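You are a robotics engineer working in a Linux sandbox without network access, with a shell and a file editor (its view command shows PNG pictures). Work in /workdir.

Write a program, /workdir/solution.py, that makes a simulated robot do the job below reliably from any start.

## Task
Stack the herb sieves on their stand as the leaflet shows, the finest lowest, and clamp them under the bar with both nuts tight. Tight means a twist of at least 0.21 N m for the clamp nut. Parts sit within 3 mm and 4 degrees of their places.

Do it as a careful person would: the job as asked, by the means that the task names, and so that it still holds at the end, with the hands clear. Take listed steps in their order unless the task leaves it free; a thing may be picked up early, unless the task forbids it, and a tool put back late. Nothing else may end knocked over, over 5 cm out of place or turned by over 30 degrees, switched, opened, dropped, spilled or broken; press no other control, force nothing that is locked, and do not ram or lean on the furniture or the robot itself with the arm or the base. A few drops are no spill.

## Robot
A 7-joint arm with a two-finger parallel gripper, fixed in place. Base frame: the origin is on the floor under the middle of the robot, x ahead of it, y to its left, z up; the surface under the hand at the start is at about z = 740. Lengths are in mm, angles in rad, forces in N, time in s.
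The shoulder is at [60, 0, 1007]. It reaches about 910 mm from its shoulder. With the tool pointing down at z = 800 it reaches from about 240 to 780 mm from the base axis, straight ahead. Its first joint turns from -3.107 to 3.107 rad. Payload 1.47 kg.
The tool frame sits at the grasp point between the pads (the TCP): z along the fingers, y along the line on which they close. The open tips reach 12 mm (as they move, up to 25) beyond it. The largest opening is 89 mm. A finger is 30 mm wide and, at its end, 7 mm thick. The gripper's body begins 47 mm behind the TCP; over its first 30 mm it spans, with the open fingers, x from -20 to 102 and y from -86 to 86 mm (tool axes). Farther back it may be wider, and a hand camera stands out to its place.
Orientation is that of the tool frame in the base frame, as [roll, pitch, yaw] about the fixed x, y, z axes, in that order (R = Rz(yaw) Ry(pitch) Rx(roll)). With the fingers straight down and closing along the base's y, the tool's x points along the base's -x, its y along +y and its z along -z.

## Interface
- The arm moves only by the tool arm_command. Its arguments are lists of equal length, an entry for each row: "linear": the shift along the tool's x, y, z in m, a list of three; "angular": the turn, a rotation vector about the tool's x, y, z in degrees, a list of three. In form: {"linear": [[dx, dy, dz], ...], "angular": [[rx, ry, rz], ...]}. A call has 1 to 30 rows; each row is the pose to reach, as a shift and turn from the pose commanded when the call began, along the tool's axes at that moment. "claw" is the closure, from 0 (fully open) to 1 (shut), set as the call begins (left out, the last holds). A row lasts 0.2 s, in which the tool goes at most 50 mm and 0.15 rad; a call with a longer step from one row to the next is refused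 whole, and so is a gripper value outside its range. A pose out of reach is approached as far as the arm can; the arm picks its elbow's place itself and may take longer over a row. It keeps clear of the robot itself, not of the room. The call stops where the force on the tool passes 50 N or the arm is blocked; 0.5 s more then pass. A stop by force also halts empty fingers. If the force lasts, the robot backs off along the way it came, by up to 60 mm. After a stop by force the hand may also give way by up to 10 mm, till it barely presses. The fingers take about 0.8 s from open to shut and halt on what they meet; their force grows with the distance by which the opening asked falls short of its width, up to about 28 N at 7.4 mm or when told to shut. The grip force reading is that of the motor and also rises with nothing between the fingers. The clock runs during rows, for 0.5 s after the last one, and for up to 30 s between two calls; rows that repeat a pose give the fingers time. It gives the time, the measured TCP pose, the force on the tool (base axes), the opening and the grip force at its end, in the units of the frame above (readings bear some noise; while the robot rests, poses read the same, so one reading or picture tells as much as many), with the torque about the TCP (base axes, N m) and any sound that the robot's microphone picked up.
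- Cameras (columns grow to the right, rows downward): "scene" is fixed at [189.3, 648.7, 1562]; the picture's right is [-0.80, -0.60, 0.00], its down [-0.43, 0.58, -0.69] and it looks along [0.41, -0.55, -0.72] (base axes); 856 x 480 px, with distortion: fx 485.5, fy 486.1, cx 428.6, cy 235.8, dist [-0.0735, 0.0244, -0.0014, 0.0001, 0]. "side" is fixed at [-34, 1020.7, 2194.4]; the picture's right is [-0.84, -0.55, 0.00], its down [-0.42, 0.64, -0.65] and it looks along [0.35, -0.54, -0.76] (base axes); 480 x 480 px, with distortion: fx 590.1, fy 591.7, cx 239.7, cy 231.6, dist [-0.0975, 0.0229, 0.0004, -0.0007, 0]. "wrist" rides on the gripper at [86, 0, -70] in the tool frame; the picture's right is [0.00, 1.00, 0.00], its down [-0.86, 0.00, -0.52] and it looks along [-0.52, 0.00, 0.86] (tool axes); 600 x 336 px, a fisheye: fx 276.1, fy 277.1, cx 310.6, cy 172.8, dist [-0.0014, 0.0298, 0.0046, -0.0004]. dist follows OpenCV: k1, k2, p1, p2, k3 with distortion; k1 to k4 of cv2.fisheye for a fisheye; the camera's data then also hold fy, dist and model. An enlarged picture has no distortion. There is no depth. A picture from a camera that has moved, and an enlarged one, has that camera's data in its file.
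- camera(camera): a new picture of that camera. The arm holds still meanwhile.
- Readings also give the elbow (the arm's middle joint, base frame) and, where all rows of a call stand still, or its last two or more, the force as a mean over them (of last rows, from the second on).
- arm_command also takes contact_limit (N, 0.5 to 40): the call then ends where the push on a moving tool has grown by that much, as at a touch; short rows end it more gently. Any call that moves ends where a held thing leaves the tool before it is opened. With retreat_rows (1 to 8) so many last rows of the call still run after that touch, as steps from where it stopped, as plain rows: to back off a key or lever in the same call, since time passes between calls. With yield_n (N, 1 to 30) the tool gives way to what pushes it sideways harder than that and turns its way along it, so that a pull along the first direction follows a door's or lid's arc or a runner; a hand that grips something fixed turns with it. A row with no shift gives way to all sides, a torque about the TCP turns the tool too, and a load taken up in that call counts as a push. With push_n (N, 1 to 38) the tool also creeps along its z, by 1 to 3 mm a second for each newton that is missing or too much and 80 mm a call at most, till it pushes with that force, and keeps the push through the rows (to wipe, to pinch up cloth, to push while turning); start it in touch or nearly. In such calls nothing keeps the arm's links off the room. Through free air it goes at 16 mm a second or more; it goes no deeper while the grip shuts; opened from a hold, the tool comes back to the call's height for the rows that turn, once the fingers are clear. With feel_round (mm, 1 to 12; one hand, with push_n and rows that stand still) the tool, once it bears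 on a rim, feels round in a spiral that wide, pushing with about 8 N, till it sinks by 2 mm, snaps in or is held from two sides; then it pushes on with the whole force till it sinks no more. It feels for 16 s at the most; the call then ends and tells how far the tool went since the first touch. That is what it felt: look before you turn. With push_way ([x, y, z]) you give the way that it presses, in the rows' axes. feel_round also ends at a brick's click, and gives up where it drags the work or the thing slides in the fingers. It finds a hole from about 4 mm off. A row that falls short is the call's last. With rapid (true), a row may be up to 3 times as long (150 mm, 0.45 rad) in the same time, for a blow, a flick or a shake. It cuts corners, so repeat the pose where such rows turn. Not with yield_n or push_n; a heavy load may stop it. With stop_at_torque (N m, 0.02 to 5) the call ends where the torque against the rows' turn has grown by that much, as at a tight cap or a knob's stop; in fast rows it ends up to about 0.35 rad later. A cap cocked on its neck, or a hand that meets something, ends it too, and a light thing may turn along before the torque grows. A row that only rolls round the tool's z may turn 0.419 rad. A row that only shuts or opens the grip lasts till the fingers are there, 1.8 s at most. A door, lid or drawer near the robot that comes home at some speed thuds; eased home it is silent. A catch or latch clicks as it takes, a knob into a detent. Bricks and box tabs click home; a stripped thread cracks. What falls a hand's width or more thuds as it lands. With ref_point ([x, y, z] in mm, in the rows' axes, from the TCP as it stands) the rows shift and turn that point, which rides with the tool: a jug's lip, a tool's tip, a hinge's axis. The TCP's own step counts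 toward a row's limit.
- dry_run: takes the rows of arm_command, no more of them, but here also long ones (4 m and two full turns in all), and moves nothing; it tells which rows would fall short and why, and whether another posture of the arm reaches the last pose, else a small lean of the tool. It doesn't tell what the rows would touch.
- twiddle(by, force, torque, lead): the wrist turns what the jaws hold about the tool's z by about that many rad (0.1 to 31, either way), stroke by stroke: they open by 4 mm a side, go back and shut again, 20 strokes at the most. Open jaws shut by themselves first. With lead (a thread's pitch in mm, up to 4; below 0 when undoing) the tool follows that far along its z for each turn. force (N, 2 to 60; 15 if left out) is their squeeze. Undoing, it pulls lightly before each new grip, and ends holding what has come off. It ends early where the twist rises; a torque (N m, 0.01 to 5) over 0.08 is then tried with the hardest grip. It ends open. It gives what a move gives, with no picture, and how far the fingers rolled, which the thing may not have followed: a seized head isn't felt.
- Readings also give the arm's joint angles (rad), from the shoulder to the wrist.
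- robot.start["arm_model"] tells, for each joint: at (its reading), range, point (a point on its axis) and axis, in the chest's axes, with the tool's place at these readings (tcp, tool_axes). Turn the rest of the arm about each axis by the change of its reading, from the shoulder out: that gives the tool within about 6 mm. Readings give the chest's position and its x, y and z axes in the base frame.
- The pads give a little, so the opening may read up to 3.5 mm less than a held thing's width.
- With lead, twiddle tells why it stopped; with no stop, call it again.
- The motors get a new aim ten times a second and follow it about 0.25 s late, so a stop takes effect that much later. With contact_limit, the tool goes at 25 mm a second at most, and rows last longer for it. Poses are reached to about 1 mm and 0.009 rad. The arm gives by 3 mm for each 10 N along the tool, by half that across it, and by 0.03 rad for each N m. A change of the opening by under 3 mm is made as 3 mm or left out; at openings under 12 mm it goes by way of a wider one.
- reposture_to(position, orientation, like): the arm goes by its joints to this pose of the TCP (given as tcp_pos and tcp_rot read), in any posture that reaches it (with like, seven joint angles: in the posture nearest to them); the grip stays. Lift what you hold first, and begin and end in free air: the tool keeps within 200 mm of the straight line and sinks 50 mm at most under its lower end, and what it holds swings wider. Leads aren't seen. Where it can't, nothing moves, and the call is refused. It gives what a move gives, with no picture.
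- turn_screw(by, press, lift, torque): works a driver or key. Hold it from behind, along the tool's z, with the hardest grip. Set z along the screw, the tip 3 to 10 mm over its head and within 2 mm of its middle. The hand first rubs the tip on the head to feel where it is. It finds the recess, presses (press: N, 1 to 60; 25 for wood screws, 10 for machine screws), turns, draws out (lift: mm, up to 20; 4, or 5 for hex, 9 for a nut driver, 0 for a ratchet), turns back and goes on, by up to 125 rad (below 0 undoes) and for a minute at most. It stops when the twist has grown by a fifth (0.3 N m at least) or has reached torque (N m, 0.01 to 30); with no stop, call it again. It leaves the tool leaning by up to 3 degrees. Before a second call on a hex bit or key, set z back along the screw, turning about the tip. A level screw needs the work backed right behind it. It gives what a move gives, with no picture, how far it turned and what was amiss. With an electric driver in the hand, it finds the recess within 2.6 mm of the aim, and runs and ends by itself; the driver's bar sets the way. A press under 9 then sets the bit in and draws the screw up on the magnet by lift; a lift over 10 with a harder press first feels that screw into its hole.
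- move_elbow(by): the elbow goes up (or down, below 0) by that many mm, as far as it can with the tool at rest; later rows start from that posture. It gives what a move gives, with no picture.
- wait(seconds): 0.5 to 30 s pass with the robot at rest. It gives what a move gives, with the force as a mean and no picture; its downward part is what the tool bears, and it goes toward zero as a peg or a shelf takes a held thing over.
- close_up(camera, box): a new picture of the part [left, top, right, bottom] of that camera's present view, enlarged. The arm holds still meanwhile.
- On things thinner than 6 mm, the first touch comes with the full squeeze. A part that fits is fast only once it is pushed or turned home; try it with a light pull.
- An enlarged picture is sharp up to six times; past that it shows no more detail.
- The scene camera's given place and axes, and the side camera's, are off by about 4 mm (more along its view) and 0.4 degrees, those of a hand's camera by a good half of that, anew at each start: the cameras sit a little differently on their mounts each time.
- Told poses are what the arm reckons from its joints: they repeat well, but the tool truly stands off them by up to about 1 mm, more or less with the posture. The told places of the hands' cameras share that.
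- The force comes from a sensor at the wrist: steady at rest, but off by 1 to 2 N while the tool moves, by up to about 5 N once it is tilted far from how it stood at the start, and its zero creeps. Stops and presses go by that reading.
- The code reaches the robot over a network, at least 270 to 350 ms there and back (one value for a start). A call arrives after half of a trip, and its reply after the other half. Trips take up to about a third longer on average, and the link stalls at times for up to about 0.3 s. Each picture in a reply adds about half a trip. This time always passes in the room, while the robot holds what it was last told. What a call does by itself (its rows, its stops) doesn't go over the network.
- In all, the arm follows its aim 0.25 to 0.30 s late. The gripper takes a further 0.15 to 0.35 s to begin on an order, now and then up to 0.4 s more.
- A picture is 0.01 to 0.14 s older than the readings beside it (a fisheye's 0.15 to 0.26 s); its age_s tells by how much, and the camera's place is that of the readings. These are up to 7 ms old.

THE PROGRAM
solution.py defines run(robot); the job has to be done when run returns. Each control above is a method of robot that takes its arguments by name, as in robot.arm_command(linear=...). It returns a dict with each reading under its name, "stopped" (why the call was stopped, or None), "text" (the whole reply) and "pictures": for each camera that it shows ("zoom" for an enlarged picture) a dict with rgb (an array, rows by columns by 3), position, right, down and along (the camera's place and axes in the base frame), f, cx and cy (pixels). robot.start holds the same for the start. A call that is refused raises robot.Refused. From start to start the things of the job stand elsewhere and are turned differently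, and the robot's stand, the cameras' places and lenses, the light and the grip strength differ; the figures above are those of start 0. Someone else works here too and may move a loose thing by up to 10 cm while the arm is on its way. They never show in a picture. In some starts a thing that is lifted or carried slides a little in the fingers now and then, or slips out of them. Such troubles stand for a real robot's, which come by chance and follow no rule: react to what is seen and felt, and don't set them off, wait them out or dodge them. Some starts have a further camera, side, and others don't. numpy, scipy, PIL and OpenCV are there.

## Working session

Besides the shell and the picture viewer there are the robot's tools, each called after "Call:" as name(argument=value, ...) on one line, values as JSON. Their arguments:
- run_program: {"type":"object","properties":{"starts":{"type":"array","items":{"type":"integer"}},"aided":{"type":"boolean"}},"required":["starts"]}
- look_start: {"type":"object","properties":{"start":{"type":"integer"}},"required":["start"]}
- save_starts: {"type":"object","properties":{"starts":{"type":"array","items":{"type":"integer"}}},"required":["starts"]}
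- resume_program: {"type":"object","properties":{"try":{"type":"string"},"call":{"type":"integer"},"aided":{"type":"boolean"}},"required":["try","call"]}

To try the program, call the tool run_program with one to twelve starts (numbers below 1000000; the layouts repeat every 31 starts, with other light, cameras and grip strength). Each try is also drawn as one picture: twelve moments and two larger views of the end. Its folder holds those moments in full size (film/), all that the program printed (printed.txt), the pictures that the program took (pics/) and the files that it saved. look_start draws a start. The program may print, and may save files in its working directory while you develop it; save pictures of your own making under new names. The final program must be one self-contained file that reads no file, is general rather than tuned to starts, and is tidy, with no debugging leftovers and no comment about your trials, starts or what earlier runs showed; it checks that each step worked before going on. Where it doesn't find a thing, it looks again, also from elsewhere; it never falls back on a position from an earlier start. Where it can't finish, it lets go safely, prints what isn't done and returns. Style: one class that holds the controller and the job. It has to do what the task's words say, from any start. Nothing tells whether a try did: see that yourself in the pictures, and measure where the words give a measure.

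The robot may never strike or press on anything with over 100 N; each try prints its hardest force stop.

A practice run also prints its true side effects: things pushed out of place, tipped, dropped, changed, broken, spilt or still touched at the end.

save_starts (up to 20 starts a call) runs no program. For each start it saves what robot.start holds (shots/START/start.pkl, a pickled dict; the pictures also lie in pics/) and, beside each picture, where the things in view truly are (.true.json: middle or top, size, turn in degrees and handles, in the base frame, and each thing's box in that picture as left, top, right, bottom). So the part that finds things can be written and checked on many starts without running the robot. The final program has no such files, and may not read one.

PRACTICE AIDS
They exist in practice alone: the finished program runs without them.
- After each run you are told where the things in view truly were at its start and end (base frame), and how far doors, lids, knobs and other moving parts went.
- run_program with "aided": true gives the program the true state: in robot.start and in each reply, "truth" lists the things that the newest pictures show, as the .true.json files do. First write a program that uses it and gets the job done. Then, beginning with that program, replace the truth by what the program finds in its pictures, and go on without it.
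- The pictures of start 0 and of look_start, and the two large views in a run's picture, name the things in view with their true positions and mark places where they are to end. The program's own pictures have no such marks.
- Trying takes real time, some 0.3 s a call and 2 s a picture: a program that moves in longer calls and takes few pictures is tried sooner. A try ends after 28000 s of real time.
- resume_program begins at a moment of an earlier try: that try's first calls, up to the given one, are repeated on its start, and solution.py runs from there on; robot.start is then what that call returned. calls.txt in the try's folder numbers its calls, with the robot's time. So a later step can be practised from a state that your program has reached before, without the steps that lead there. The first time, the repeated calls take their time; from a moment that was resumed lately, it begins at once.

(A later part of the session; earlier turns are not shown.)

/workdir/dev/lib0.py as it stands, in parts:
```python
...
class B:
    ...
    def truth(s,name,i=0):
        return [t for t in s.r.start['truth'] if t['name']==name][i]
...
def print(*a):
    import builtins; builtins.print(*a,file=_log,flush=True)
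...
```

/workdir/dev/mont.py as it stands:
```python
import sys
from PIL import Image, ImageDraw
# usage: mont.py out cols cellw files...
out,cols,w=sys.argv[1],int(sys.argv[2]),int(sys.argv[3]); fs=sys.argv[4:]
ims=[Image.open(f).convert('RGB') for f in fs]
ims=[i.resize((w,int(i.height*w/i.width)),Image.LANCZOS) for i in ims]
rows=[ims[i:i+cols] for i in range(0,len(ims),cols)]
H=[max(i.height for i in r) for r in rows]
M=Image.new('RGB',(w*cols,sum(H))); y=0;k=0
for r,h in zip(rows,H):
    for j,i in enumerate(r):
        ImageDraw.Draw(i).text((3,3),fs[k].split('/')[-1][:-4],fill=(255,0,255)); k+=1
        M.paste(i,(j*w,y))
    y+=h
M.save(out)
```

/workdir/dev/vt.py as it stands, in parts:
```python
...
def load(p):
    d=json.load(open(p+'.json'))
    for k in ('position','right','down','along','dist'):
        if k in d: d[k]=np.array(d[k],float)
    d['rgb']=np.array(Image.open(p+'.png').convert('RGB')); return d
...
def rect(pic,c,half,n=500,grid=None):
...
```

View /tmp/a.png

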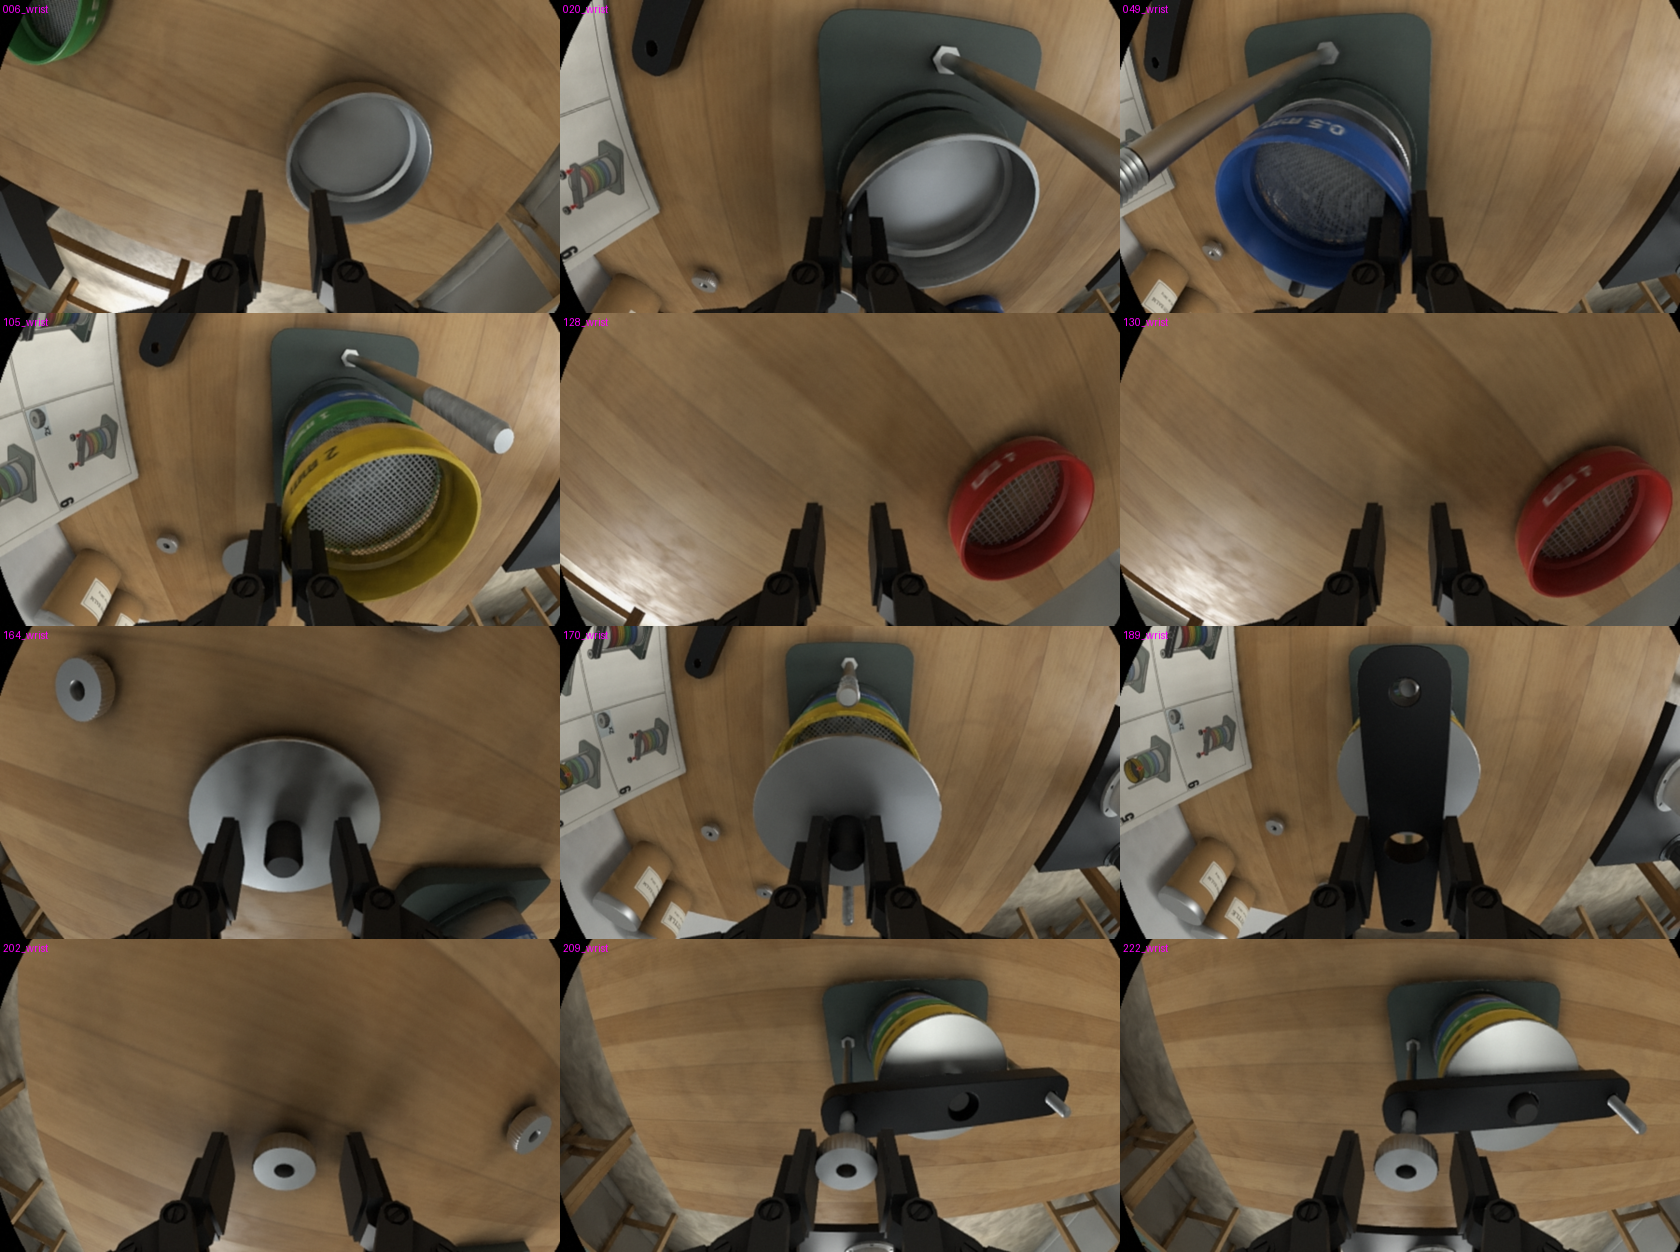

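```bash
cd /workdir; cat > /tmp/v1.py <<'E'
import sys,pickle; sys.path.insert(0,'dev')
from vt import *
# rectified close views of bar, lid, nut, sieve to read their shapes
P='runs/007_start8/pics/'
ims=[]
for f,c,h in (('183_wrist',None,0),):
    pass
import glob
a=load(P+'183_wrist'); print(a['position'],a['right'],a['down'])
import re
print(open('runs/007_start8/log.txt').read()[-5200:])
E
python3 /tmp/v1.py | cut -c1-330; ls runs/003_start0/pics runs/004_start0/pics | grep png | tr '\n' ' '
```

```text
[752.3 -75.6 836.8] [ 0.9  -0.44  0.  ] [-0.38 -0.77  0.52]
 [592.7, -491.6, 813.7] rot [3.133, -0.004, 0.731] F [0.0, -0.1, 0.0] T [0.02, 0.01, -0.01] op 22.0 0.1 q [-0.705, 1.347, -0.25, 0.344, 0.248, 1.452, -1.522]  
[ 631. -535.  756.]
grip t 181.5 p [592.8, -491.5, 813.6] rot [3.133, -0.004, 0.731] F [-0.4, 0.0, 0.1] T [0.0, -0.05, -0.01] op 0.0 22.3 q [-0.705, 1.346, -0.25, 0.346, 0.248, 1.45, -1.52]  
placed t 196.0 p [627.0, -15.6, 900.0] rot [3.138, 0.005, -1.461] F [-0.3, 0.1, 0.2] T [-0.01, -0.04, 0.0] op 0.0 22.6 q [0.333, 0.417, -0.422, 1.726, 0.199, 1.042, 1.302]  
[{'name': 'red sieve', 'centre': [631.0, -535.0, 756.0], 'size': [100.0, 100.0, 33.0], 'yaw': 180.0, 'tilt': 0, 'foot_top_z': [740.0, 773.0]}]
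lid down t 211.9 p [644.8, 168.9, 778.2] rot [3.138, -0.002, 0.283] F [-0.3, 0.1, 0.2] T [-0.01, -0.04, 0.0] op 44.0 0.0 q [0.367, 0.695, -0.103, 1.62, 0.086, 0.829, -0.054]  
grip t 214.3 p [644.9, 168.9, 778.7] rot [3.138, -0.003, 0.283] F [-0.4, 0.3, 0.2] T [-0.02, -0.06, 0.0] op 18.0 28.3 q [0.368, 0.693, -0.103, 1.621, 0.086, 0.829, -0.052]  
placed t 226.1 p [577.8, -20.0, 922.3] rot [3.138, -0.002, -1.468] F [-0.3, 0.3, -1.1] T [-0.04, -0.04, 0.0] op 17.6 28.0 q [0.318, 0.218, -0.382, 1.92, 0.093, 1.025, 1.363]  
[{'name': 'sieve lid', 'centre': [578.0, -21.0, 880.0], 'size': [100.0, 100.0, 33.0], 'yaw': -50.0, 'tilt': 0, 'foot_top_z': [864.0, 897.0]}]
bar down t 245.7 p [715.8, -151.5, 767.5] rot [3.138, 0.0, 1.117] F [-0.4, 0.0, -0.1] T [0.01, -0.06, 0.0] op 58.0 0.0 q [-0.157, 0.942, -0.11, 1.211, 0.106, 0.99, -1.396]  
grip t 248.6 p [715.9, -151.6, 767.6] rot [3.14, 0.0, 1.121] F [0.2, -0.3, -0.1] T [0.01, 0.0, 0.01] op 32.0 28.2 q [-0.159, 0.944, -0.108, 1.21, 0.105, 0.991, -1.4]  
bar hover t 258.2 p [578.3, -19.9, 957.9] rot [3.138, -0.004, -1.466] F [-0.3, 0.1, -1.8] T [-0.01, -0.03, 0.0] op 32.0 28.0 q [0.372, 0.188, -0.44, 1.857, 0.084, 1.117, 1.367]  
bar placed t 263.5 p [577.7, -19.4, 920.5] rot [-3.14, 0.0, -1.468] F [-0.3, 0.1, 0.3] T [0.17, -0.01, 0.02] op 32.0 28.2 q [0.365, 0.222, -0.431, 1.927, 0.11, 1.014, 1.353]  
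[{'name': 'clamp bar', 'centre': [578.0, -21.0, 897.0], 'size': [172.0, 32.0, 15.0], 'yaw': 96.0, 'tilt': 0, 'foot_top_z': [890.0, 905.0]}]
[{'name': 'clamp bar', 'centre': [578.0, -21.0, 897.0], 'size': [172.0, 32.0, 15.0], 'yaw': 96.0, 'tilt': 1, 'foot_top_z': [889.0, 905.0]}]
nut down t 280.7 p [697.4, 278.2, 768.0] rot [3.14, 0.002, 0.412] F [0.0, -0.4, 0.2] T [0.07, 0.0, 0.0] op 53.6 0.1 q [0.459, 1.056, -0.089, 1.0, 0.086, 1.091, -0.037]  
grip t 283.1 p [697.4, 278.1, 768.3] rot [3.14, 0.002, 0.412] F [-0.3, -0.2, 0.1] T [0.05, -0.04, 0.0] op 29.6 27.8 q [0.459, 1.056, -0.089, 1.002, 0.086, 1.089, -0.037]  
nut hover t 292.1 p [570.1, 49.7, 957.2] rot [3.14, -0.005, 0.0] F [-0.4, -0.1, -0.9] T [0.02, -0.06, 0.0] op 29.6 28.5 q [0.312, 0.15, -0.227, 1.892, 0.035, 1.098, 0.072]  
zoom [251, 163, 364, 276] 4.99 times; it has an f, cx and cy of its own (600, 600, 3)
nut touch t 295.8 p [570.5, 50.0, 950.1] rot [-3.138, 0.002, 0.0] F [-0.4, -0.2, -0.2] T [0.03, -0.07, -0.01] op 29.1 27.5 q [0.309, 0.162, -0.225, 1.895, 0.044, 1.089, 0.065] STOP stopped in row 9: the force on the tool changed by as much as was asked; the commanded pose now lies on the row's line, as far along as the tool got
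[{'name': 'clamp nut', 'centre': [768.0, 147.0, 748.0], 'size': [30.0, 30.0, 16.0], 'yaw': -133.0, 'tilt': 0, 'foot_top_z': [740.0, 756.0]}, {'name': 'clamp nut', 'centre': [570.0, 50.0, 930.0], 'size': [30.0, 30.0, 16.0], 'yaw': 20.0, 'tilt': 0, 'foot_top_z': [922.0, 938.0]}]
   >> {'stopped': None, 'time': 325.5, 'tcp_pos': [570.0, 49.7, 948.5], 'tcp_rot': [-3.135, 0.002, 0.002], 'force': [-0.2, -0.4, -0.5], 'mean force': [-0.12, -0.31, -0.46], 'torque': [0.06, -0.02, -0.01], 'opening': 44.4, 'finger_force': 0.1, 'fingers rolled': 6.283, 'strokes': 4}
[{'name': 'clamp nut', 'centre': [768.0, 147.0, 748.0], 'size': [30.0, 30.0, 16.0], 'yaw': -133.0, 'tilt': 0, 'foot_top_z': [740.0, 756.0]}, {'name': 'clamp nut', 'centre': [570.0, 50.0, 929.0], 'size': [30.0, 30.0, 16.0], 'yaw': 19.0, 'tilt': 0, 'foot_top_z': [921.0, 937.0]}]
   >> {'stopped': None, 'time': 355.9, 'tcp_pos': [569.8, 49.7, 947.2], 'tcp_rot': [-3.124, 0.0, 0.004], 'force': [-0.3, -0.4, -0.2], 'mean force': [-0.24, -0.33, -0.16], 'torque': [0.07, -0.03, -0.01], 'opening': 44.4, 'finger_force': 0.0, 'fingers rolled': 6.283, 'strokes': 4}
[{'name': 'clamp nut', 'centre': [768.0, 147.0, 748.0], 'size': [30.0, 30.0, 16.0], 'yaw': -133.0, 'tilt': 0, 'foot_top_z': [740.0, 756.0]}, {'name': 'clamp nut', 'centre': [570.0, 50.0, 928.0], 'size': [30.0, 30.0, 16.0], 'yaw': 18.0, 'tilt': 0, 'foot_top_z': [920.0, 936.0]}]
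   >> {'stopped': None, 'time': 386.3, 'tcp_pos': [569.8, 49.3, 945.5], 'tcp_rot': [-3.11, 0.002, 0.01], 'force': [-0.7, -0.6, -0.3], 'mean force': [-0.65, -0.67, -0.27], 'torque': [0.09, -0.09, -0.01], 'opening': 44.0, 'finger_force': 0.0, 'fingers rolled': 6.283, 'strokes': 4}
[{'name': 'clamp nut', 'centre': [768.0, 147.0, 748.0], 'size': [30.0, 30.0, 16.0], 'yaw': -133.0, 'tilt': 0, 'foot_top_z': [740.0, 756.0]}, {'name': 'clamp nut', 'centre': [570.0, 50.0, 927.0], 'size': [30.0, 30.0, 16.0], 'yaw': 16.0, 'tilt': 0, 'foot_top_z': [919.0, 935.0]}]

000_scene.png 000_side.png 000_wrist.png 004_wrist.png 005_zoom.png 006_zoom.png 007_zoom.png 009_wrist.png 010_zoom.png 011_scene.png 012_zoom.png 013_side.png 014_zoom.png 018_wrist.png 019_zoom.png 021_wrist.png 022_zoom.png 028_wrist.png 029_zoom.png 031_wrist.png 032_zoom.png 035_wrist.png 036_zoom.png 000_scene.png 000_side.png 000_wrist.png 002_wrist.png 005_wrist.png 008_wrist.png 012_wrist.png 015_wrist.png 017_wrist.png 021_wrist.png 025_scene.png 027_zoom.png 030_zoom.png 031_wrist.png 044_zoom.png 048_wrist.png 049_zoom.png 054_wrist.png 055_zoom.png 059_wrist.png 060_zoom.png 
```

```bash
cd /workdir; cat > /tmp/v1.py <<'E'
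import sys,pickle; sys.path.insert(0,'dev')
from vt import *
P='runs/007_start8/pics/'
ims=[rect(load(P+'183_wrist'),(716,-152,755),100,560,10), rect(load(P+'164_wrist'),(645,170,750.5),60,560,10), rect(load(P+'202_wrist'),(697,278,756),25,560,5)]
Image.fromarray(np.hstack(ims)).save('/tmp/a.png')
E
python3 /tmp/v1.py; python3 dev/mont.py /tmp/b.png 4 420 runs/003_start0/pics/0{19,22,29,32,36}_zoom.png runs/004_start0/pics/0{27,30,44,49,55,60}_zoom.png runs/007_start8/pics/211_zoom.png
```

```text
(no output)
```

View /tmp/a.png

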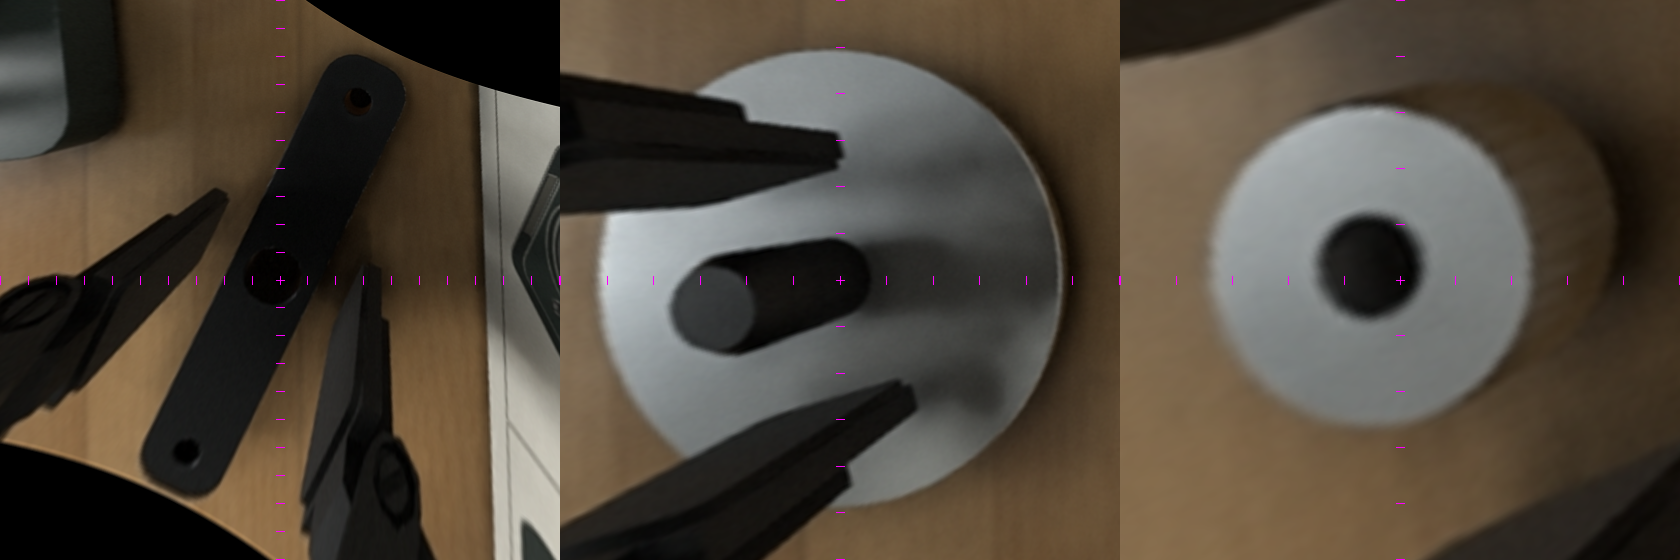

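View /tmp/b.png

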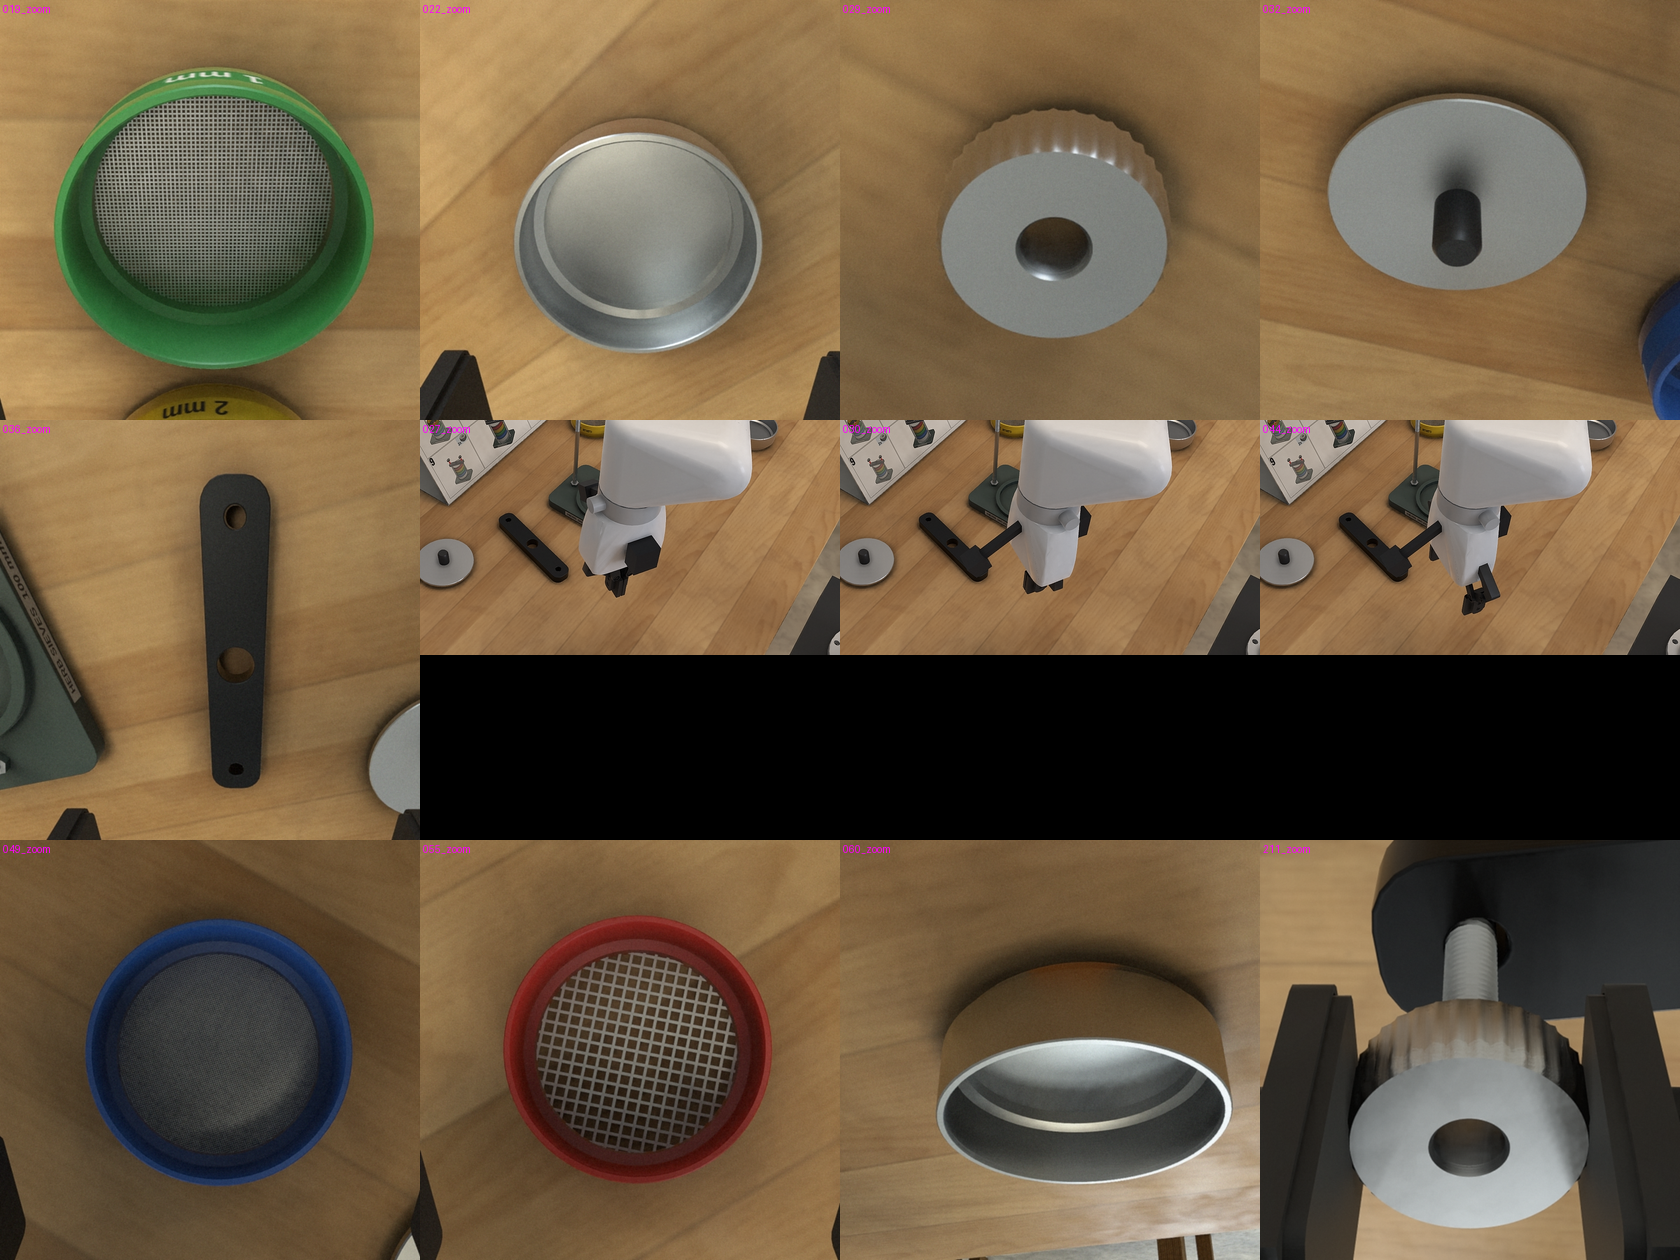

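```bash
cd /workdir; cat > dev/p1.py <<'E'
"""Stacks the herb sieves on their stand and clamps them under the bar with both nuts.

Lengths are in mm and angles in degrees. A pose is a 4 x 4 matrix; a thing's frame sits in the middle of its foot.
"""
import itertools

import cv2
import numpy as np
from scipy.ndimage import gaussian_filter1d
from scipy.optimize import least_squares
from scipy.spatial.transform import Rotation

TABLE = 740.0
MAP_CORNER, MAP_CELLS, CELL = np.array([160.0, -800.0]), (460, 760), 2.0
FAR, ANY, NEAR = -1, 0, 1


def pose(position=(0, 0, 0), turn=(0, 0, 0)):
    T = np.eye(4)
    T[:3, :3] = Rotation.from_rotvec(turn, degrees=True).as_matrix()
    T[:3, 3] = position
    return T


def moved(T, points):
    return np.asarray(points, float) @ T[:3, :3].T + T[:3, 3]


def heading(T):
    return np.degrees(np.arctan2(T[1, 0], T[0, 0]))


def nearest(angle, to, period=360):
    return to + (angle - to + period / 2) % period - period / 2


def circle(radius, z, facing=ANY, side=1, x=0.0):
    """Outline samples of a level circle: point, normal out of the material, and the side on which it shows."""
    a = np.linspace(0, 2 * np.pi, max(16, int(1.6 * radius)), endpoint=False)
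    c, s, o = np.cos(a), np.sin(a), np.zeros_like(a)
    return np.c_[x + radius * c, radius * s, z + o, side * c, side * s, o, facing + o]


def rounded(length, width, corner, z, facing):
    """Outline samples of a level rectangle with round corners."""
    a, b = length / 2 - corner, width / 2 - corner
    arcs = circle(corner, z, facing)
    arcs[:, :2] += np.where(arcs[:, 3:5] >= 0, 1, -1) * [a, b]
    sides = [(x, s * width / 2, z, 0, s, 0, facing) for s in (1, -1) for x in np.linspace(-a, a, int(a / 2))]
    ends = [(s * length / 2, y, z, s, 0, 0, facing) for s in (1, -1) for y in np.linspace(-b, b, int(b / 1.5) + 2)]
    return np.vstack([arcs, sides, ends])


def disc(inner, outer):
    return lambda x, y: (np.hypot(x, y) >= inner) & (np.hypot(x, y) <= outer)


def band(length, width, inner, outer, across=0):
    def region(x, y):
        beyond = np.maximum(abs(x) - length / 2, abs(y - across) - width / 2)
        return (beyond >= inner) & (beyond <= outer)
    return region


def finger_boxes(opening):
    """The fingers as boxes (x from, to, y from, to, z from, to) in the tool frame."""
    h = opening / 2
    tip = np.sqrt(55 ** 2 - (h - 9) ** 2) - 30
    one = np.array([(-16, 16, h, h + 8, tip - 22, tip), (-16, 16, h, h + 15, tip - 40, tip - 16),
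                    (-12, 12, h, h + 28, tip - 58, tip - 38), (-12, 12, h, h + 44, -80, tip - 54)])
    return np.vstack([one, one[:, [0, 1, 3, 2, 4, 5]] * [1, 1, -1, -1, 1, 1]])


def filled(box, step):
    axes = [np.linspace(box[i], box[i + 1], int(np.ceil((box[i + 1] - box[i]) / step)) + 1) for i in (0, 2, 4)]
    return np.stack(np.meshgrid(*axes), -1).reshape(-1, 3)


def project(view, points):
    c = (points - view['T'][:3, 3]) @ view['T'][:3, :3]
    k = view['dist']
    r = np.hypot(c[..., 0], c[..., 1]) + 1e-9
    t = np.minimum(np.arctan2(r, c[..., 2]), 1.6)
    q = t * t
    g = t * (1 + q * (k[0] + q * (k[1] + q * (k[2] + q * k[3])))) / r
    return np.stack([view['f'] * c[..., 0] * g + view['cx'], view['fy'] * c[..., 1] * g + view['cy']], -1)


def sample(image, uv):
    flat = np.clip(uv, -9, 9999).astype(np.float32).reshape(-1, uv.shape[-2], 2)
    out = cv2.remap(image, flat[..., 0], flat[..., 1], cv2.INTER_LINEAR)
    return out.reshape(uv.shape[:-1] + image.shape[2:])


def masked(view, bodies):
    """The view without the pixels that these convex bodies, given as points, cover."""
    hidden = np.zeros(view['seen'].shape, np.uint8)
    for points in bodies:
        cv2.fillConvexPoly(hidden, cv2.convexHull(np.round(project(view, points)).astype(np.int32)), 1)
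    return dict(view, seen=view['seen'] * (1 - cv2.dilate(hidden, np.ones((5, 5), np.uint8))))


CUP = np.vstack([circle(50, 33, FAR), circle(47.6, 33, FAR, -1), circle(50, 7, NEAR)])
OUTLINE = dict(
    pan=CUP, blue=CUP, green=CUP, yellow=CUP, red=CUP,
    lid=np.vstack([circle(49.6, 10.5), circle(8.6, 33, FAR), circle(9, 10.5, NEAR)]),
    bar=np.vstack([rounded(172, 32, 12, 15, FAR), rounded(172, 32, 12, 0, NEAR)]),
    nut=np.vstack([circle(14.3, 16), circle(4.85, 16, ANY, -1)]),
    stand=np.vstack([rounded(184, 124, 16, 17.3, FAR), circle(47.1, 25.6, FAR, -1), circle(53.6, 25.6, FAR)]))
ROD_TIPS = np.vstack([circle(3, 185, x=70), circle(3, 185, x=-70)])
# What each thing looks like from above: a height, and regions with the colour that they have (+) or lack (-).
PATTERN = dict(
    {colour: (22, [(colour, 1, disc(42, 50)), (colour, -1, disc(0, 20)), (colour, -1, disc(64, 72))])
     for colour in ('blue', 'green', 'yellow', 'red')},
    pan=(20, [('grey', 1, disc(0, 14)), ('grey', 1, disc(14, 44)), ('wood', 1, disc(62, 70))]),
    lid=(16, [('black', 1, disc(0, 7)), ('grey', 1, disc(24, 45)), ('wood', 1, disc(58, 66))]),
    nut=(16, [('grey', 1, disc(7, 12)), ('grey', -1, disc(0, 2.5)), ('wood', 1, disc(22, 30))]),
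    bar=(10, [('black', 1, band(172, 32, -99, -4)), ('wood', 1, band(172, 32, 10, 18))]),
    stand=(14, [('dark', 1, band(184, 124, -99, -6)), ('wood', 1, band(184, 124, 12, 24))]),
    leaflet=(0, [('grey', 1, band(420, 40, -99, 0, -24)), ('wood', 1, band(420, 24, -99, 0, 16)),
                 ('wood', 1, lambda x, y: (abs(abs(x) - 240) < 14) & (abs(y) < 14))]))


class Eye:
    fix = np.eye(4)
    wood = None

    def view(self, picture, tool, opening):
        told = np.eye(4)
        told[:3] = np.array([picture['right'], picture['down'], picture['along'], picture['position']], float).T
        rgb = picture['rgb'].astype(np.float32)
        rows, cols = np.indices(rgb.shape[:2])
        seen = (np.hypot(cols - picture['cx'], rows - picture['cy']) < 1.05 * picture['f']).astype(np.float32)
        seen[:3] = seen[-3:] = seen[:, :3] = seen[:, -3:] = 0
        view = dict(picture, rgb=rgb, told=told, T=told @ self.fix, seen=seen, tool=tool)
        return masked(view, [moved(tool, filled(box, 15)) for box in finger_boxes(opening)])

    @staticmethod
    def colours(view):
        """For each colour a picture of how well each pixel has it, from -1 to 1, judged against the table's wood."""
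        log = np.log(cv2.GaussianBlur(view['rgb'], (0, 0), 0.7) + 4)
        a, b, light = log[..., 0] - log[..., 1], log[..., 1] - log[..., 2], log.mean(2)
        table = (view['seen'] > 0) & (a > 0.12) & (a < 0.5) & (b > 0.2) & (b < 0.7)
        if table.any():
            a, b, light = (x - np.median(x[table]) for x in (a, b, light))
        greyness = -(0.24 * a + 0.36 * b) / 0.187
        tint = abs(0.36 * a - 0.24 * b) / 0.433
        margins = dict(
            wood=np.minimum(0.17 - np.hypot(a, 0.8 * b), light + 1.1) / 0.06,
            grey=np.minimum.reduce([(greyness - 0.5) / 0.15, (1.7 - greyness) / 0.2, (0.16 - tint) / 0.05,
                                    (light + 0.65) / 0.15]),
            dark=np.minimum((greyness - 0.45) / 0.15, (-0.2 - light) / 0.15),
            black=np.minimum((greyness - 0.3) / 0.15, (-0.5 - light) / 0.15),
            blue=np.minimum(-0.62 - b, -0.35 - a) / 0.08,
            green=np.minimum(-0.5 - a, b + 0.3) / 0.08,
            yellow=np.minimum(b - 0.28, 0.15 - a) / 0.08,
            red=(a - 0.25) / 0.08)
        return {name: (np.clip(m, -1, 1) * view['seen']).astype(np.float32) for name, m in margins.items()}

    @staticmethod
    def candidates(view, kind, count):
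        """The places on the table that best match a thing's pattern, each with its score."""
        height, regions = PATTERN[kind]
        x, y = np.indices(MAP_CELLS) * CELL + MAP_CORNER[:, None, None]
        uv = project(view, np.stack([x, y, np.full_like(x, TABLE + height)], -1))
        maps = {colour: sample(view['colours'][colour], uv) for colour, _, _ in regions}
        yaws, half = dict(bar=(range(0, 180, 6), 110), stand=(range(0, 180, 6), 150),
                          leaflet=(range(60, 121, 3), 260)).get(kind, ([0], 74))
        u, v = np.mgrid[-half:half + 1:CELL, -half:half + 1:CELL]
        scores = []
        for yaw in yaws:
            c, s = np.cos(np.radians(yaw)), np.sin(np.radians(yaw))
            parts = []
            for colour, sign, region in regions:
                kernel = region(c * u + s * v, c * v - s * u).astype(np.float32)
                parts.append(sign * cv2.filter2D(maps[colour], -1, kernel / kernel.sum(), borderType=cv2.BORDER_CONSTANT))
            scores.append((np.mean(parts, 0) + np.min(parts, 0)) / 2)
        score, turn = np.max(scores, 0), np.argmax(scores, 0)
        found = []
        for _ in range(count):
            cell = np.unravel_index(score.argmax(), MAP_CELLS)
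            found.append((score[cell], pose((x[cell], y[cell], TABLE), (0, 0, yaws[turn[cell]]))))
            score[np.hypot(x - x[cell], y - y[cell]) < 28] = -1
        return found

    @staticmethod
    def showing(view, outline, T):
        """The samples of an outline that its own body leaves in sight."""
        toward = ((moved(np.linalg.inv(T), view['T'][:3, 3]) - outline[:, :3]) * outline[:, 3:6]).sum(1)
        return outline[toward * outline[:, 6] >= 0]

    def edges(self, view, outline, T, reach):
        """For each outline sample the strongest edge within reach (pixels) along its normal."""
        outline = self.showing(view, outline, T)
        P, N = moved(T, outline[:, :3]), outline[:, 3:6] @ T[:3, :3].T
        uv = project(view, P)
        along = project(view, P + 0.2 * np.cross(T[:3, 2], N)) - uv
        along /= np.linalg.norm(along, axis=1)[:, None] + 1e-9
        normal = along[:, ::-1] * [1, -1]
        offsets = np.arange(-np.ceil(reach) - 3, np.ceil(reach) + 3.1, 0.5)
        line = uv[:, None] + offsets[:, None] * normal[:, None]
        colour = sum(sample(view['rgb'], line + k * along[:, None]) for k in (-1.5, -0.5, 0.5, 1.5)) / 4
        slope = 2 * gaussian_filter1d(colour, 1.6, axis=1, order=1)
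        grey = slope.mean(2, keepdims=True)
        strength = np.sqrt(grey[..., 0] ** 2 + 4 * ((slope - grey) ** 2).mean(2))
        peak = (strength >= np.roll(strength, 1, 1)) & (strength > np.roll(strength, -1, 1)) & (abs(offsets) <= reach)
        best = np.argmax(peak * strength * (1 - 0.5 * (offsets / reach) ** 2), 1).clip(1, len(offsets) - 2)
        i = np.arange(len(P))
        a, b, c = strength[i, best - 1], strength[i, best], strength[i, best + 1]
        shift = offsets[best] + np.clip(0.25 * (a - c) / np.minimum(a - 2 * b + c, -1e-6), -0.5, 0.5)
        seen = sample(view['seen'], uv[None])[0] > 0.99
        weight = np.clip((b / (colour.mean((1, 2)) + 15) - 0.015) / 0.04, 0, 1) * peak[i, best] * seen
        return dict(view=view, points=outline[:, :3], uv=uv + shift[:, None] * normal, normal=normal,
                    weight=weight, seen=seen)

    @staticmethod
    def misfit(edges, T, fix=None):
        view = edges['view'] if fix is None else dict(edges['view'], T=edges['view']['told'] @ fix)
        return ((project(view, moved(T, edges['points'])) - edges['uv']) * edges['normal']).sum(1) * edges['weight']

    def search(self, view, outline, T, spread):
        """Tries a grid of poses round T; gives the offset at which the outline lies best along the picture's edges."""
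        outline = self.showing(view, outline, T)
        pixel = np.linalg.norm(moved(T, outline[:, :3].mean(0)) - view['T'][:3, 3]) / view['f']
        lever = np.r_[np.ones(3), np.full(3, np.radians(np.linalg.norm(outline[:, :2], axis=1).max()))]
        step = pixel
        while np.prod(2 * np.floor(spread * lever / step) + 1) > 3000:
            step *= 1.15
        grid = np.array(list(itertools.product(*[np.arange(-n, n + 1) * step / k
                                                 for n, k in zip(np.floor(spread * lever / step), lever)])))
        log = np.log(cv2.GaussianBlur(view['rgb'], (0, 0), 0.8) + 15)
        log = 2 * log - log.mean(2, keepdims=True)
        gy, gx = np.gradient(log, axis=(0, 1))
        lie = np.stack([(gy * gy - gx * gx).mean(2), -2 * (gx * gy).mean(2)], -1)
        lie *= (view['seen'] / ((gx * gx + gy * gy).mean(2) + 0.06 ** 2))[..., None]
        lie = cv2.GaussianBlur(lie, (0, 0), 0.6 * step / pixel)
        turns = Rotation.from_rotvec(grid[:, 3:], degrees=True).as_matrix().transpose(0, 2, 1)
        ahead = outline[:, :3] + 0.2 * np.cross([0, 0, 1], outline[:, 3:6])
        uv, uv2 = (project(view, moved(T, p @ turns + grid[:, None, :3])) for p in (outline[:, :3], ahead))
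        angle = 2 * np.arctan2(uv2[..., 1] - uv[..., 1], uv2[..., 0] - uv[..., 0])
        score = (sample(lie, uv) * np.stack([np.cos(angle), np.sin(angle)], -1)).sum(2).mean(1)
        return grid[score.argmax()], step / pixel

    def fit(self, view, outline, T, spread):
        """Fits an outline that lies within spread (three shifts, three turns) of T.

        Gives the pose and the share of the outline that the picture bears out."""
        spread = np.array(spread, float)
        free = spread > 0
        offset, coarse = self.search(view, outline, T, spread)

        def placed(x):
            offset[free] = x
            return T @ pose(offset[:3], offset[3:])

        x = offset[free]
        for reach in (coarse + 1.5, 2.0, 1.5):
            edges = self.edges(view, outline, placed(x), reach)
            x = least_squares(lambda x: np.r_[self.misfit(edges, placed(x)), x / spread[free]], x,
                              loss='soft_l1', f_scale=0.3).x
        agreeing = (edges['weight'] > 0.3) & (abs(self.misfit(edges, placed(x))) < 0.9 * edges['weight'])
        self.last = edges
        return placed(x), agreeing.sum() / max(edges['seen'].sum(), 0.4 * len(agreeing))
E
cat > /tmp/t1.py <<'E'
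import sys,pickle,glob,time; sys.path.insert(0,'/workdir/dev')
from p1 import *
np.set_printoptions(precision=1, suppress=True, linewidth=170)
NAME={'pan':'catch pan','lid':'sieve lid','bar':'clamp bar','nut':'clamp nut','stand':'sieve stand'}
def toolpose(rd):
    T=np.eye(4); T[:3,:3]=Rotation.from_euler('xyz',rd['tcp_rot']).as_matrix(); T[:3,3]=rd['tcp_pos']; return T
E=Eye(); res={}
for f in sorted(glob.glob('runs/006_start*/data.pkl')):
    D,st=pickle.load(open(f,'rb')); truth={}
    for t in [t for d in D for t in d[3]]+st['truth']: truth[(t['name'],tuple(np.round(np.array(t['centre'])/20)))]=t
    t0=time.time()
    for i,d in enumerate(D[:3]):
        v=E.view(d[2],toolpose(d[1]),d[1]['opening']); v['colours']=E.colours(v)
        for kind in PATTERN:
            for s,T in E.candidates(v,kind,3 if kind=='nut' else 2):
                if kind=='leaflet':
                    if s>0.3: print(f[9:16],i,'leaflet %.2f'%s,T[:2,3],heading(T).round())
                    break
                if s<0.05: continue
                T2,q=E.fit(v,OUTLINE[kind],T,[14,14,0,0,0,5*(kind in('bar','stand'))])
                tr=[t for t in truth.values() if t['name']==NAME.get(kind,kind+' sieve')]
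                e=min(np.linalg.norm(np.array(t['centre'][:2])-T2[:2,3]) for t in tr); e0=min(np.linalg.norm(np.array(t['centre'][:2])-T[:2,3]) for t in tr)
                res.setdefault(kind,[]).append((f[9:16],i,s,q,e0,e,np.linalg.norm(T[:2,3]-v['T'][:2,3]),*T[:2,3]))
print(time.time()-t0)
pickle.dump(res,open('/tmp/res.pkl','wb'))
for k,r in res.items():
    g=[x for x in r if x[4]<25]; b=[x for x in r if x[4]>=25]
    best={}
    for x in g:
        key=(x[0],round(x[7]/60),round(x[8]/60)) if k=='nut' else x[0]
        if key not in best or x[2]>best[key][2]: best[key]=x
    B=np.array([x[2:7] for x in best.values()])
    print(k,len(best),'score',np.sort(B[:,0])[:4].round(2).tolist(),'q',np.sort(B[:,1])[:4].round(2).tolist(),'e0 max',B[:,2].max().round(1),'e',np.sort(B[:,3])[-3:])
    print('    false:',[(x[0],x[1],round(float(x[2]),2),round(x[3],2),int(x[7]),int(x[8])) for x in sorted(b,key=lambda x:-x[2])[:4]])
E
time python3 /tmp/t1.py 2>&1 | sed 's/np.float64//g'
```

```text
start12 0 leaflet 0.83 [794.  40.] 90.0
start12 1 leaflet 0.80 [794.  48.] 90.0
start12 2 leaflet 0.84 [794.  52.] 90.0
start14 0 leaflet 0.88 [782. -72.] 90.0
start14 1 leaflet 0.88 [782. -58.] 87.0
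start14 2 leaflet 0.89 [784. -36.] 87.0
start15 0 leaflet 0.82 [ 788. -172.] 87.0
start15 1 leaflet 0.88 [ 784. -192.] 90.0
start15 2 leaflet 0.87 [ 784. -188.] 90.0
start16 0 leaflet 0.81 [796.  20.] 87.0
start16 1 leaflet 0.81 [792.  18.] 90.0
start16 2 leaflet 0.83 [792.  24.] 90.0
start17 0 leaflet 0.89 [838. -20.] 90.0
start17 1 leaflet 0.90 [836. -24.] 90.0
start17 2 leaflet 0.94 [834. -26.] 90.0
start19 0 leaflet 0.83 [ 778. -168.] 90.0
start19 1 leaflet 0.84 [ 778. -174.] 90.0
start19 2 leaflet 0.82 [ 778. -168.] 90.0
start2/ 0 leaflet 0.95 [784.   2.] 87.0
start2/ 1 leaflet 0.94 [784.   2.] 87.0
start2/ 2 leaflet 0.95 [782. -10.] 87.0
start5/ 0 leaflet 0.73 [ 784. -108.] 93.0
start5/ 1 leaflet 0.77 [784. -92.] 93.0
start5/ 2 leaflet 0.75 [786. -62.] 90.0
start7/ 0 leaflet 0.88 [770.   6.] 90.0
start7/ 1 leaflet 0.84 [770.   2.] 90.0
start7/ 2 leaflet 0.88 [772.  -4.] 90.0
start9/ 0 leaflet 0.90 [790.   6.] 90.0
start9/ 1 leaflet 0.91 [792.  12.] 90.0
start9/ 2 leaflet 0.93 [794.  22.] 90.0
10.945805311203003
blue 10 score [0.48, 0.58, 0.75, 0.79] q [0.59, 0.66, 0.76, 0.78] e0 max 18.1 e [10.4 11.4 11.5]
    false: [('start9/', 2, 0.15, (0.23), 456, 284), ('start7/', 0, 0.14, (0.4), 436, 268), ('start17', 0, 0.13, (0.43), 486, 272), ('start17', 2, 0.1, (0.31), 462, 128)]
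green 10 score [0.64, 0.68, 0.78, 0.87] q [0.67, 0.71, 0.72, 0.74] e0 max 12.5 e [ 8.4 11.3 13.6]
    false: [('start15', 0, 0.1, (0.28), 410, -378), ('start12', 0, 0.08, (0.2), 358, -130), ('start15', 1, 0.08, (0.22), 468, -268), ('start12', 2, 0.07, (0.42), 376, -36)]
yellow 10 score [0.86, 0.95, 0.95, 0.96] q [0.65, 0.7, 0.74, 0.75] e0 max 9.2 e [4.6 7.  8.5]
    false: [('start9/', 0, 0.59, (0.74), 526, -214), ('start5/', 0, 0.46, (0.9), 568, -162), ('start14', 0, 0.44, (0.82), 552, -248), ('start2/', 2, 0.39, (0.78), 444, -158)]
red 10 score [0.92, 0.94, 0.94, 0.97] q [0.49, 0.51, 0.58, 0.6] e0 max 9.2 e [5.9 6.8 9.8]
    false: [('start2/', 2, 0.15, (0.26), 674, -372), ('start12', 0, 0.14, (0.38), 562, -364), ('start17', 0, 0.14, (0.25), 908, -350), ('start7/', 0, 0.12, (0.19), 898, -400)]
pan 10 score [0.8, 0.97, 1.0, 1.0] q [0.63, 0.64, 0.64, 0.66] e0 max 21.0 e [ 6.8  6.9 10.6]
    false: [('start16', 0, 0.9, (0.56), 482, 258), ('start17', 2, 0.86, (0.57), 504, 210), ('start5/', 0, 0.83, (0.79), 500, 276), ('start5/', 1, 0.82, (0.66), 790, 232)]
lid 10 score [0.96, 0.99, 1.0, 1.0] q [0.95, 0.96, 0.97, 0.98] e0 max 8.5 e [4.7 6.1 6.3]
    false: [('start19', 0, 0.45, (0.44), 494, -130), ('start12', 1, 0.38, (0.33), 392, 104), ('start5/', 0, 0.36, (0.69), 394, -310), ('start15', 2, 0.35, (0.34), 500, -144)]
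nut 21 score [0.25, 0.29, 0.31, 0.38] q [0.87, 0.89, 0.92, 0.95] e0 max 6.7 e [5.3 5.9 6. ]
    false: [('start12', 0, 0.4, (0.54), 526, 120), ('start14', 1, 0.4, (0.55), 460, -162), ('start9/', 2, 0.37, (0.38), 332, -248), ('start19', 1, 0.31, (0.55), 410, -148)]
bar 10 score [0.86, 0.89, 0.91, 0.91] q [0.87, 0.91, 0.96, 0.97] e0 max 7.1 e [5.3 6.2 6.3]
    false: [('start5/', 2, 0.72, (0.78), 712, 90), ('start16', 2, 0.68, (0.76), 728, 114), ('start15', 0, 0.68, (0.77), 686, -174), ('start2/', 1, 0.68, (0.84), 626, 26)]
stand 10 score [0.9, 0.92, 0.94, 0.95] q [0.59, 0.73, 0.74, 0.77] e0 max 14.3 e [ 8.5 10.6 14.9]
    false: [('start17', 1, 0.72, (0.49), 584, -30), ('start16', 2, 0.71, (0.57), 574, 60), ('start7/', 1, 0.7, (0.4), 536, -4), ('start5/', 2, 0.69, (0.59), 530, 82)]
real	1m49.013s
user	1m46.888s
sys	0m2.958s
```

```bash
cd /workdir; cat > /tmp/t2.py <<'E'
import sys,pickle,glob,time; sys.path.insert(0,'/workdir/dev')
from p1 import *
from PIL import Image
def toolpose(rd):
    T=np.eye(4); T[:3,:3]=Rotation.from_euler('xyz',rd['tcp_rot']).as_matrix(); T[:3,3]=rd['tcp_pos']; return T
E=Eye(); rows=[]
pal=dict(wood=(150,110,60),grey=(200,200,200),dark=(0,90,90),black=(60,0,60),blue=(0,0,255),green=(0,255,0),yellow=(255,255,0),red=(255,0,0))
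for s,i in [a.split(':') for a in sys.argv[1:]]:
    D,st=pickle.load(open(f'runs/006_start{s}/data.pkl','rb')); d=D[int(i)]
    v=E.view(d[2],toolpose(d[1]),d[1]['opening']); C=E.colours(v)
    im=np.zeros_like(v['rgb'])
    for k,c in pal.items(): im[C[k]>0]=c
    rows.append(np.hstack([v['rgb'],im]).astype(np.uint8))
Image.fromarray(np.vstack(rows)).save('/tmp/a.png')
E
python3 /tmp/t2.py 9:0 5:0 2:1 12:1
```

```text
(no output)
```

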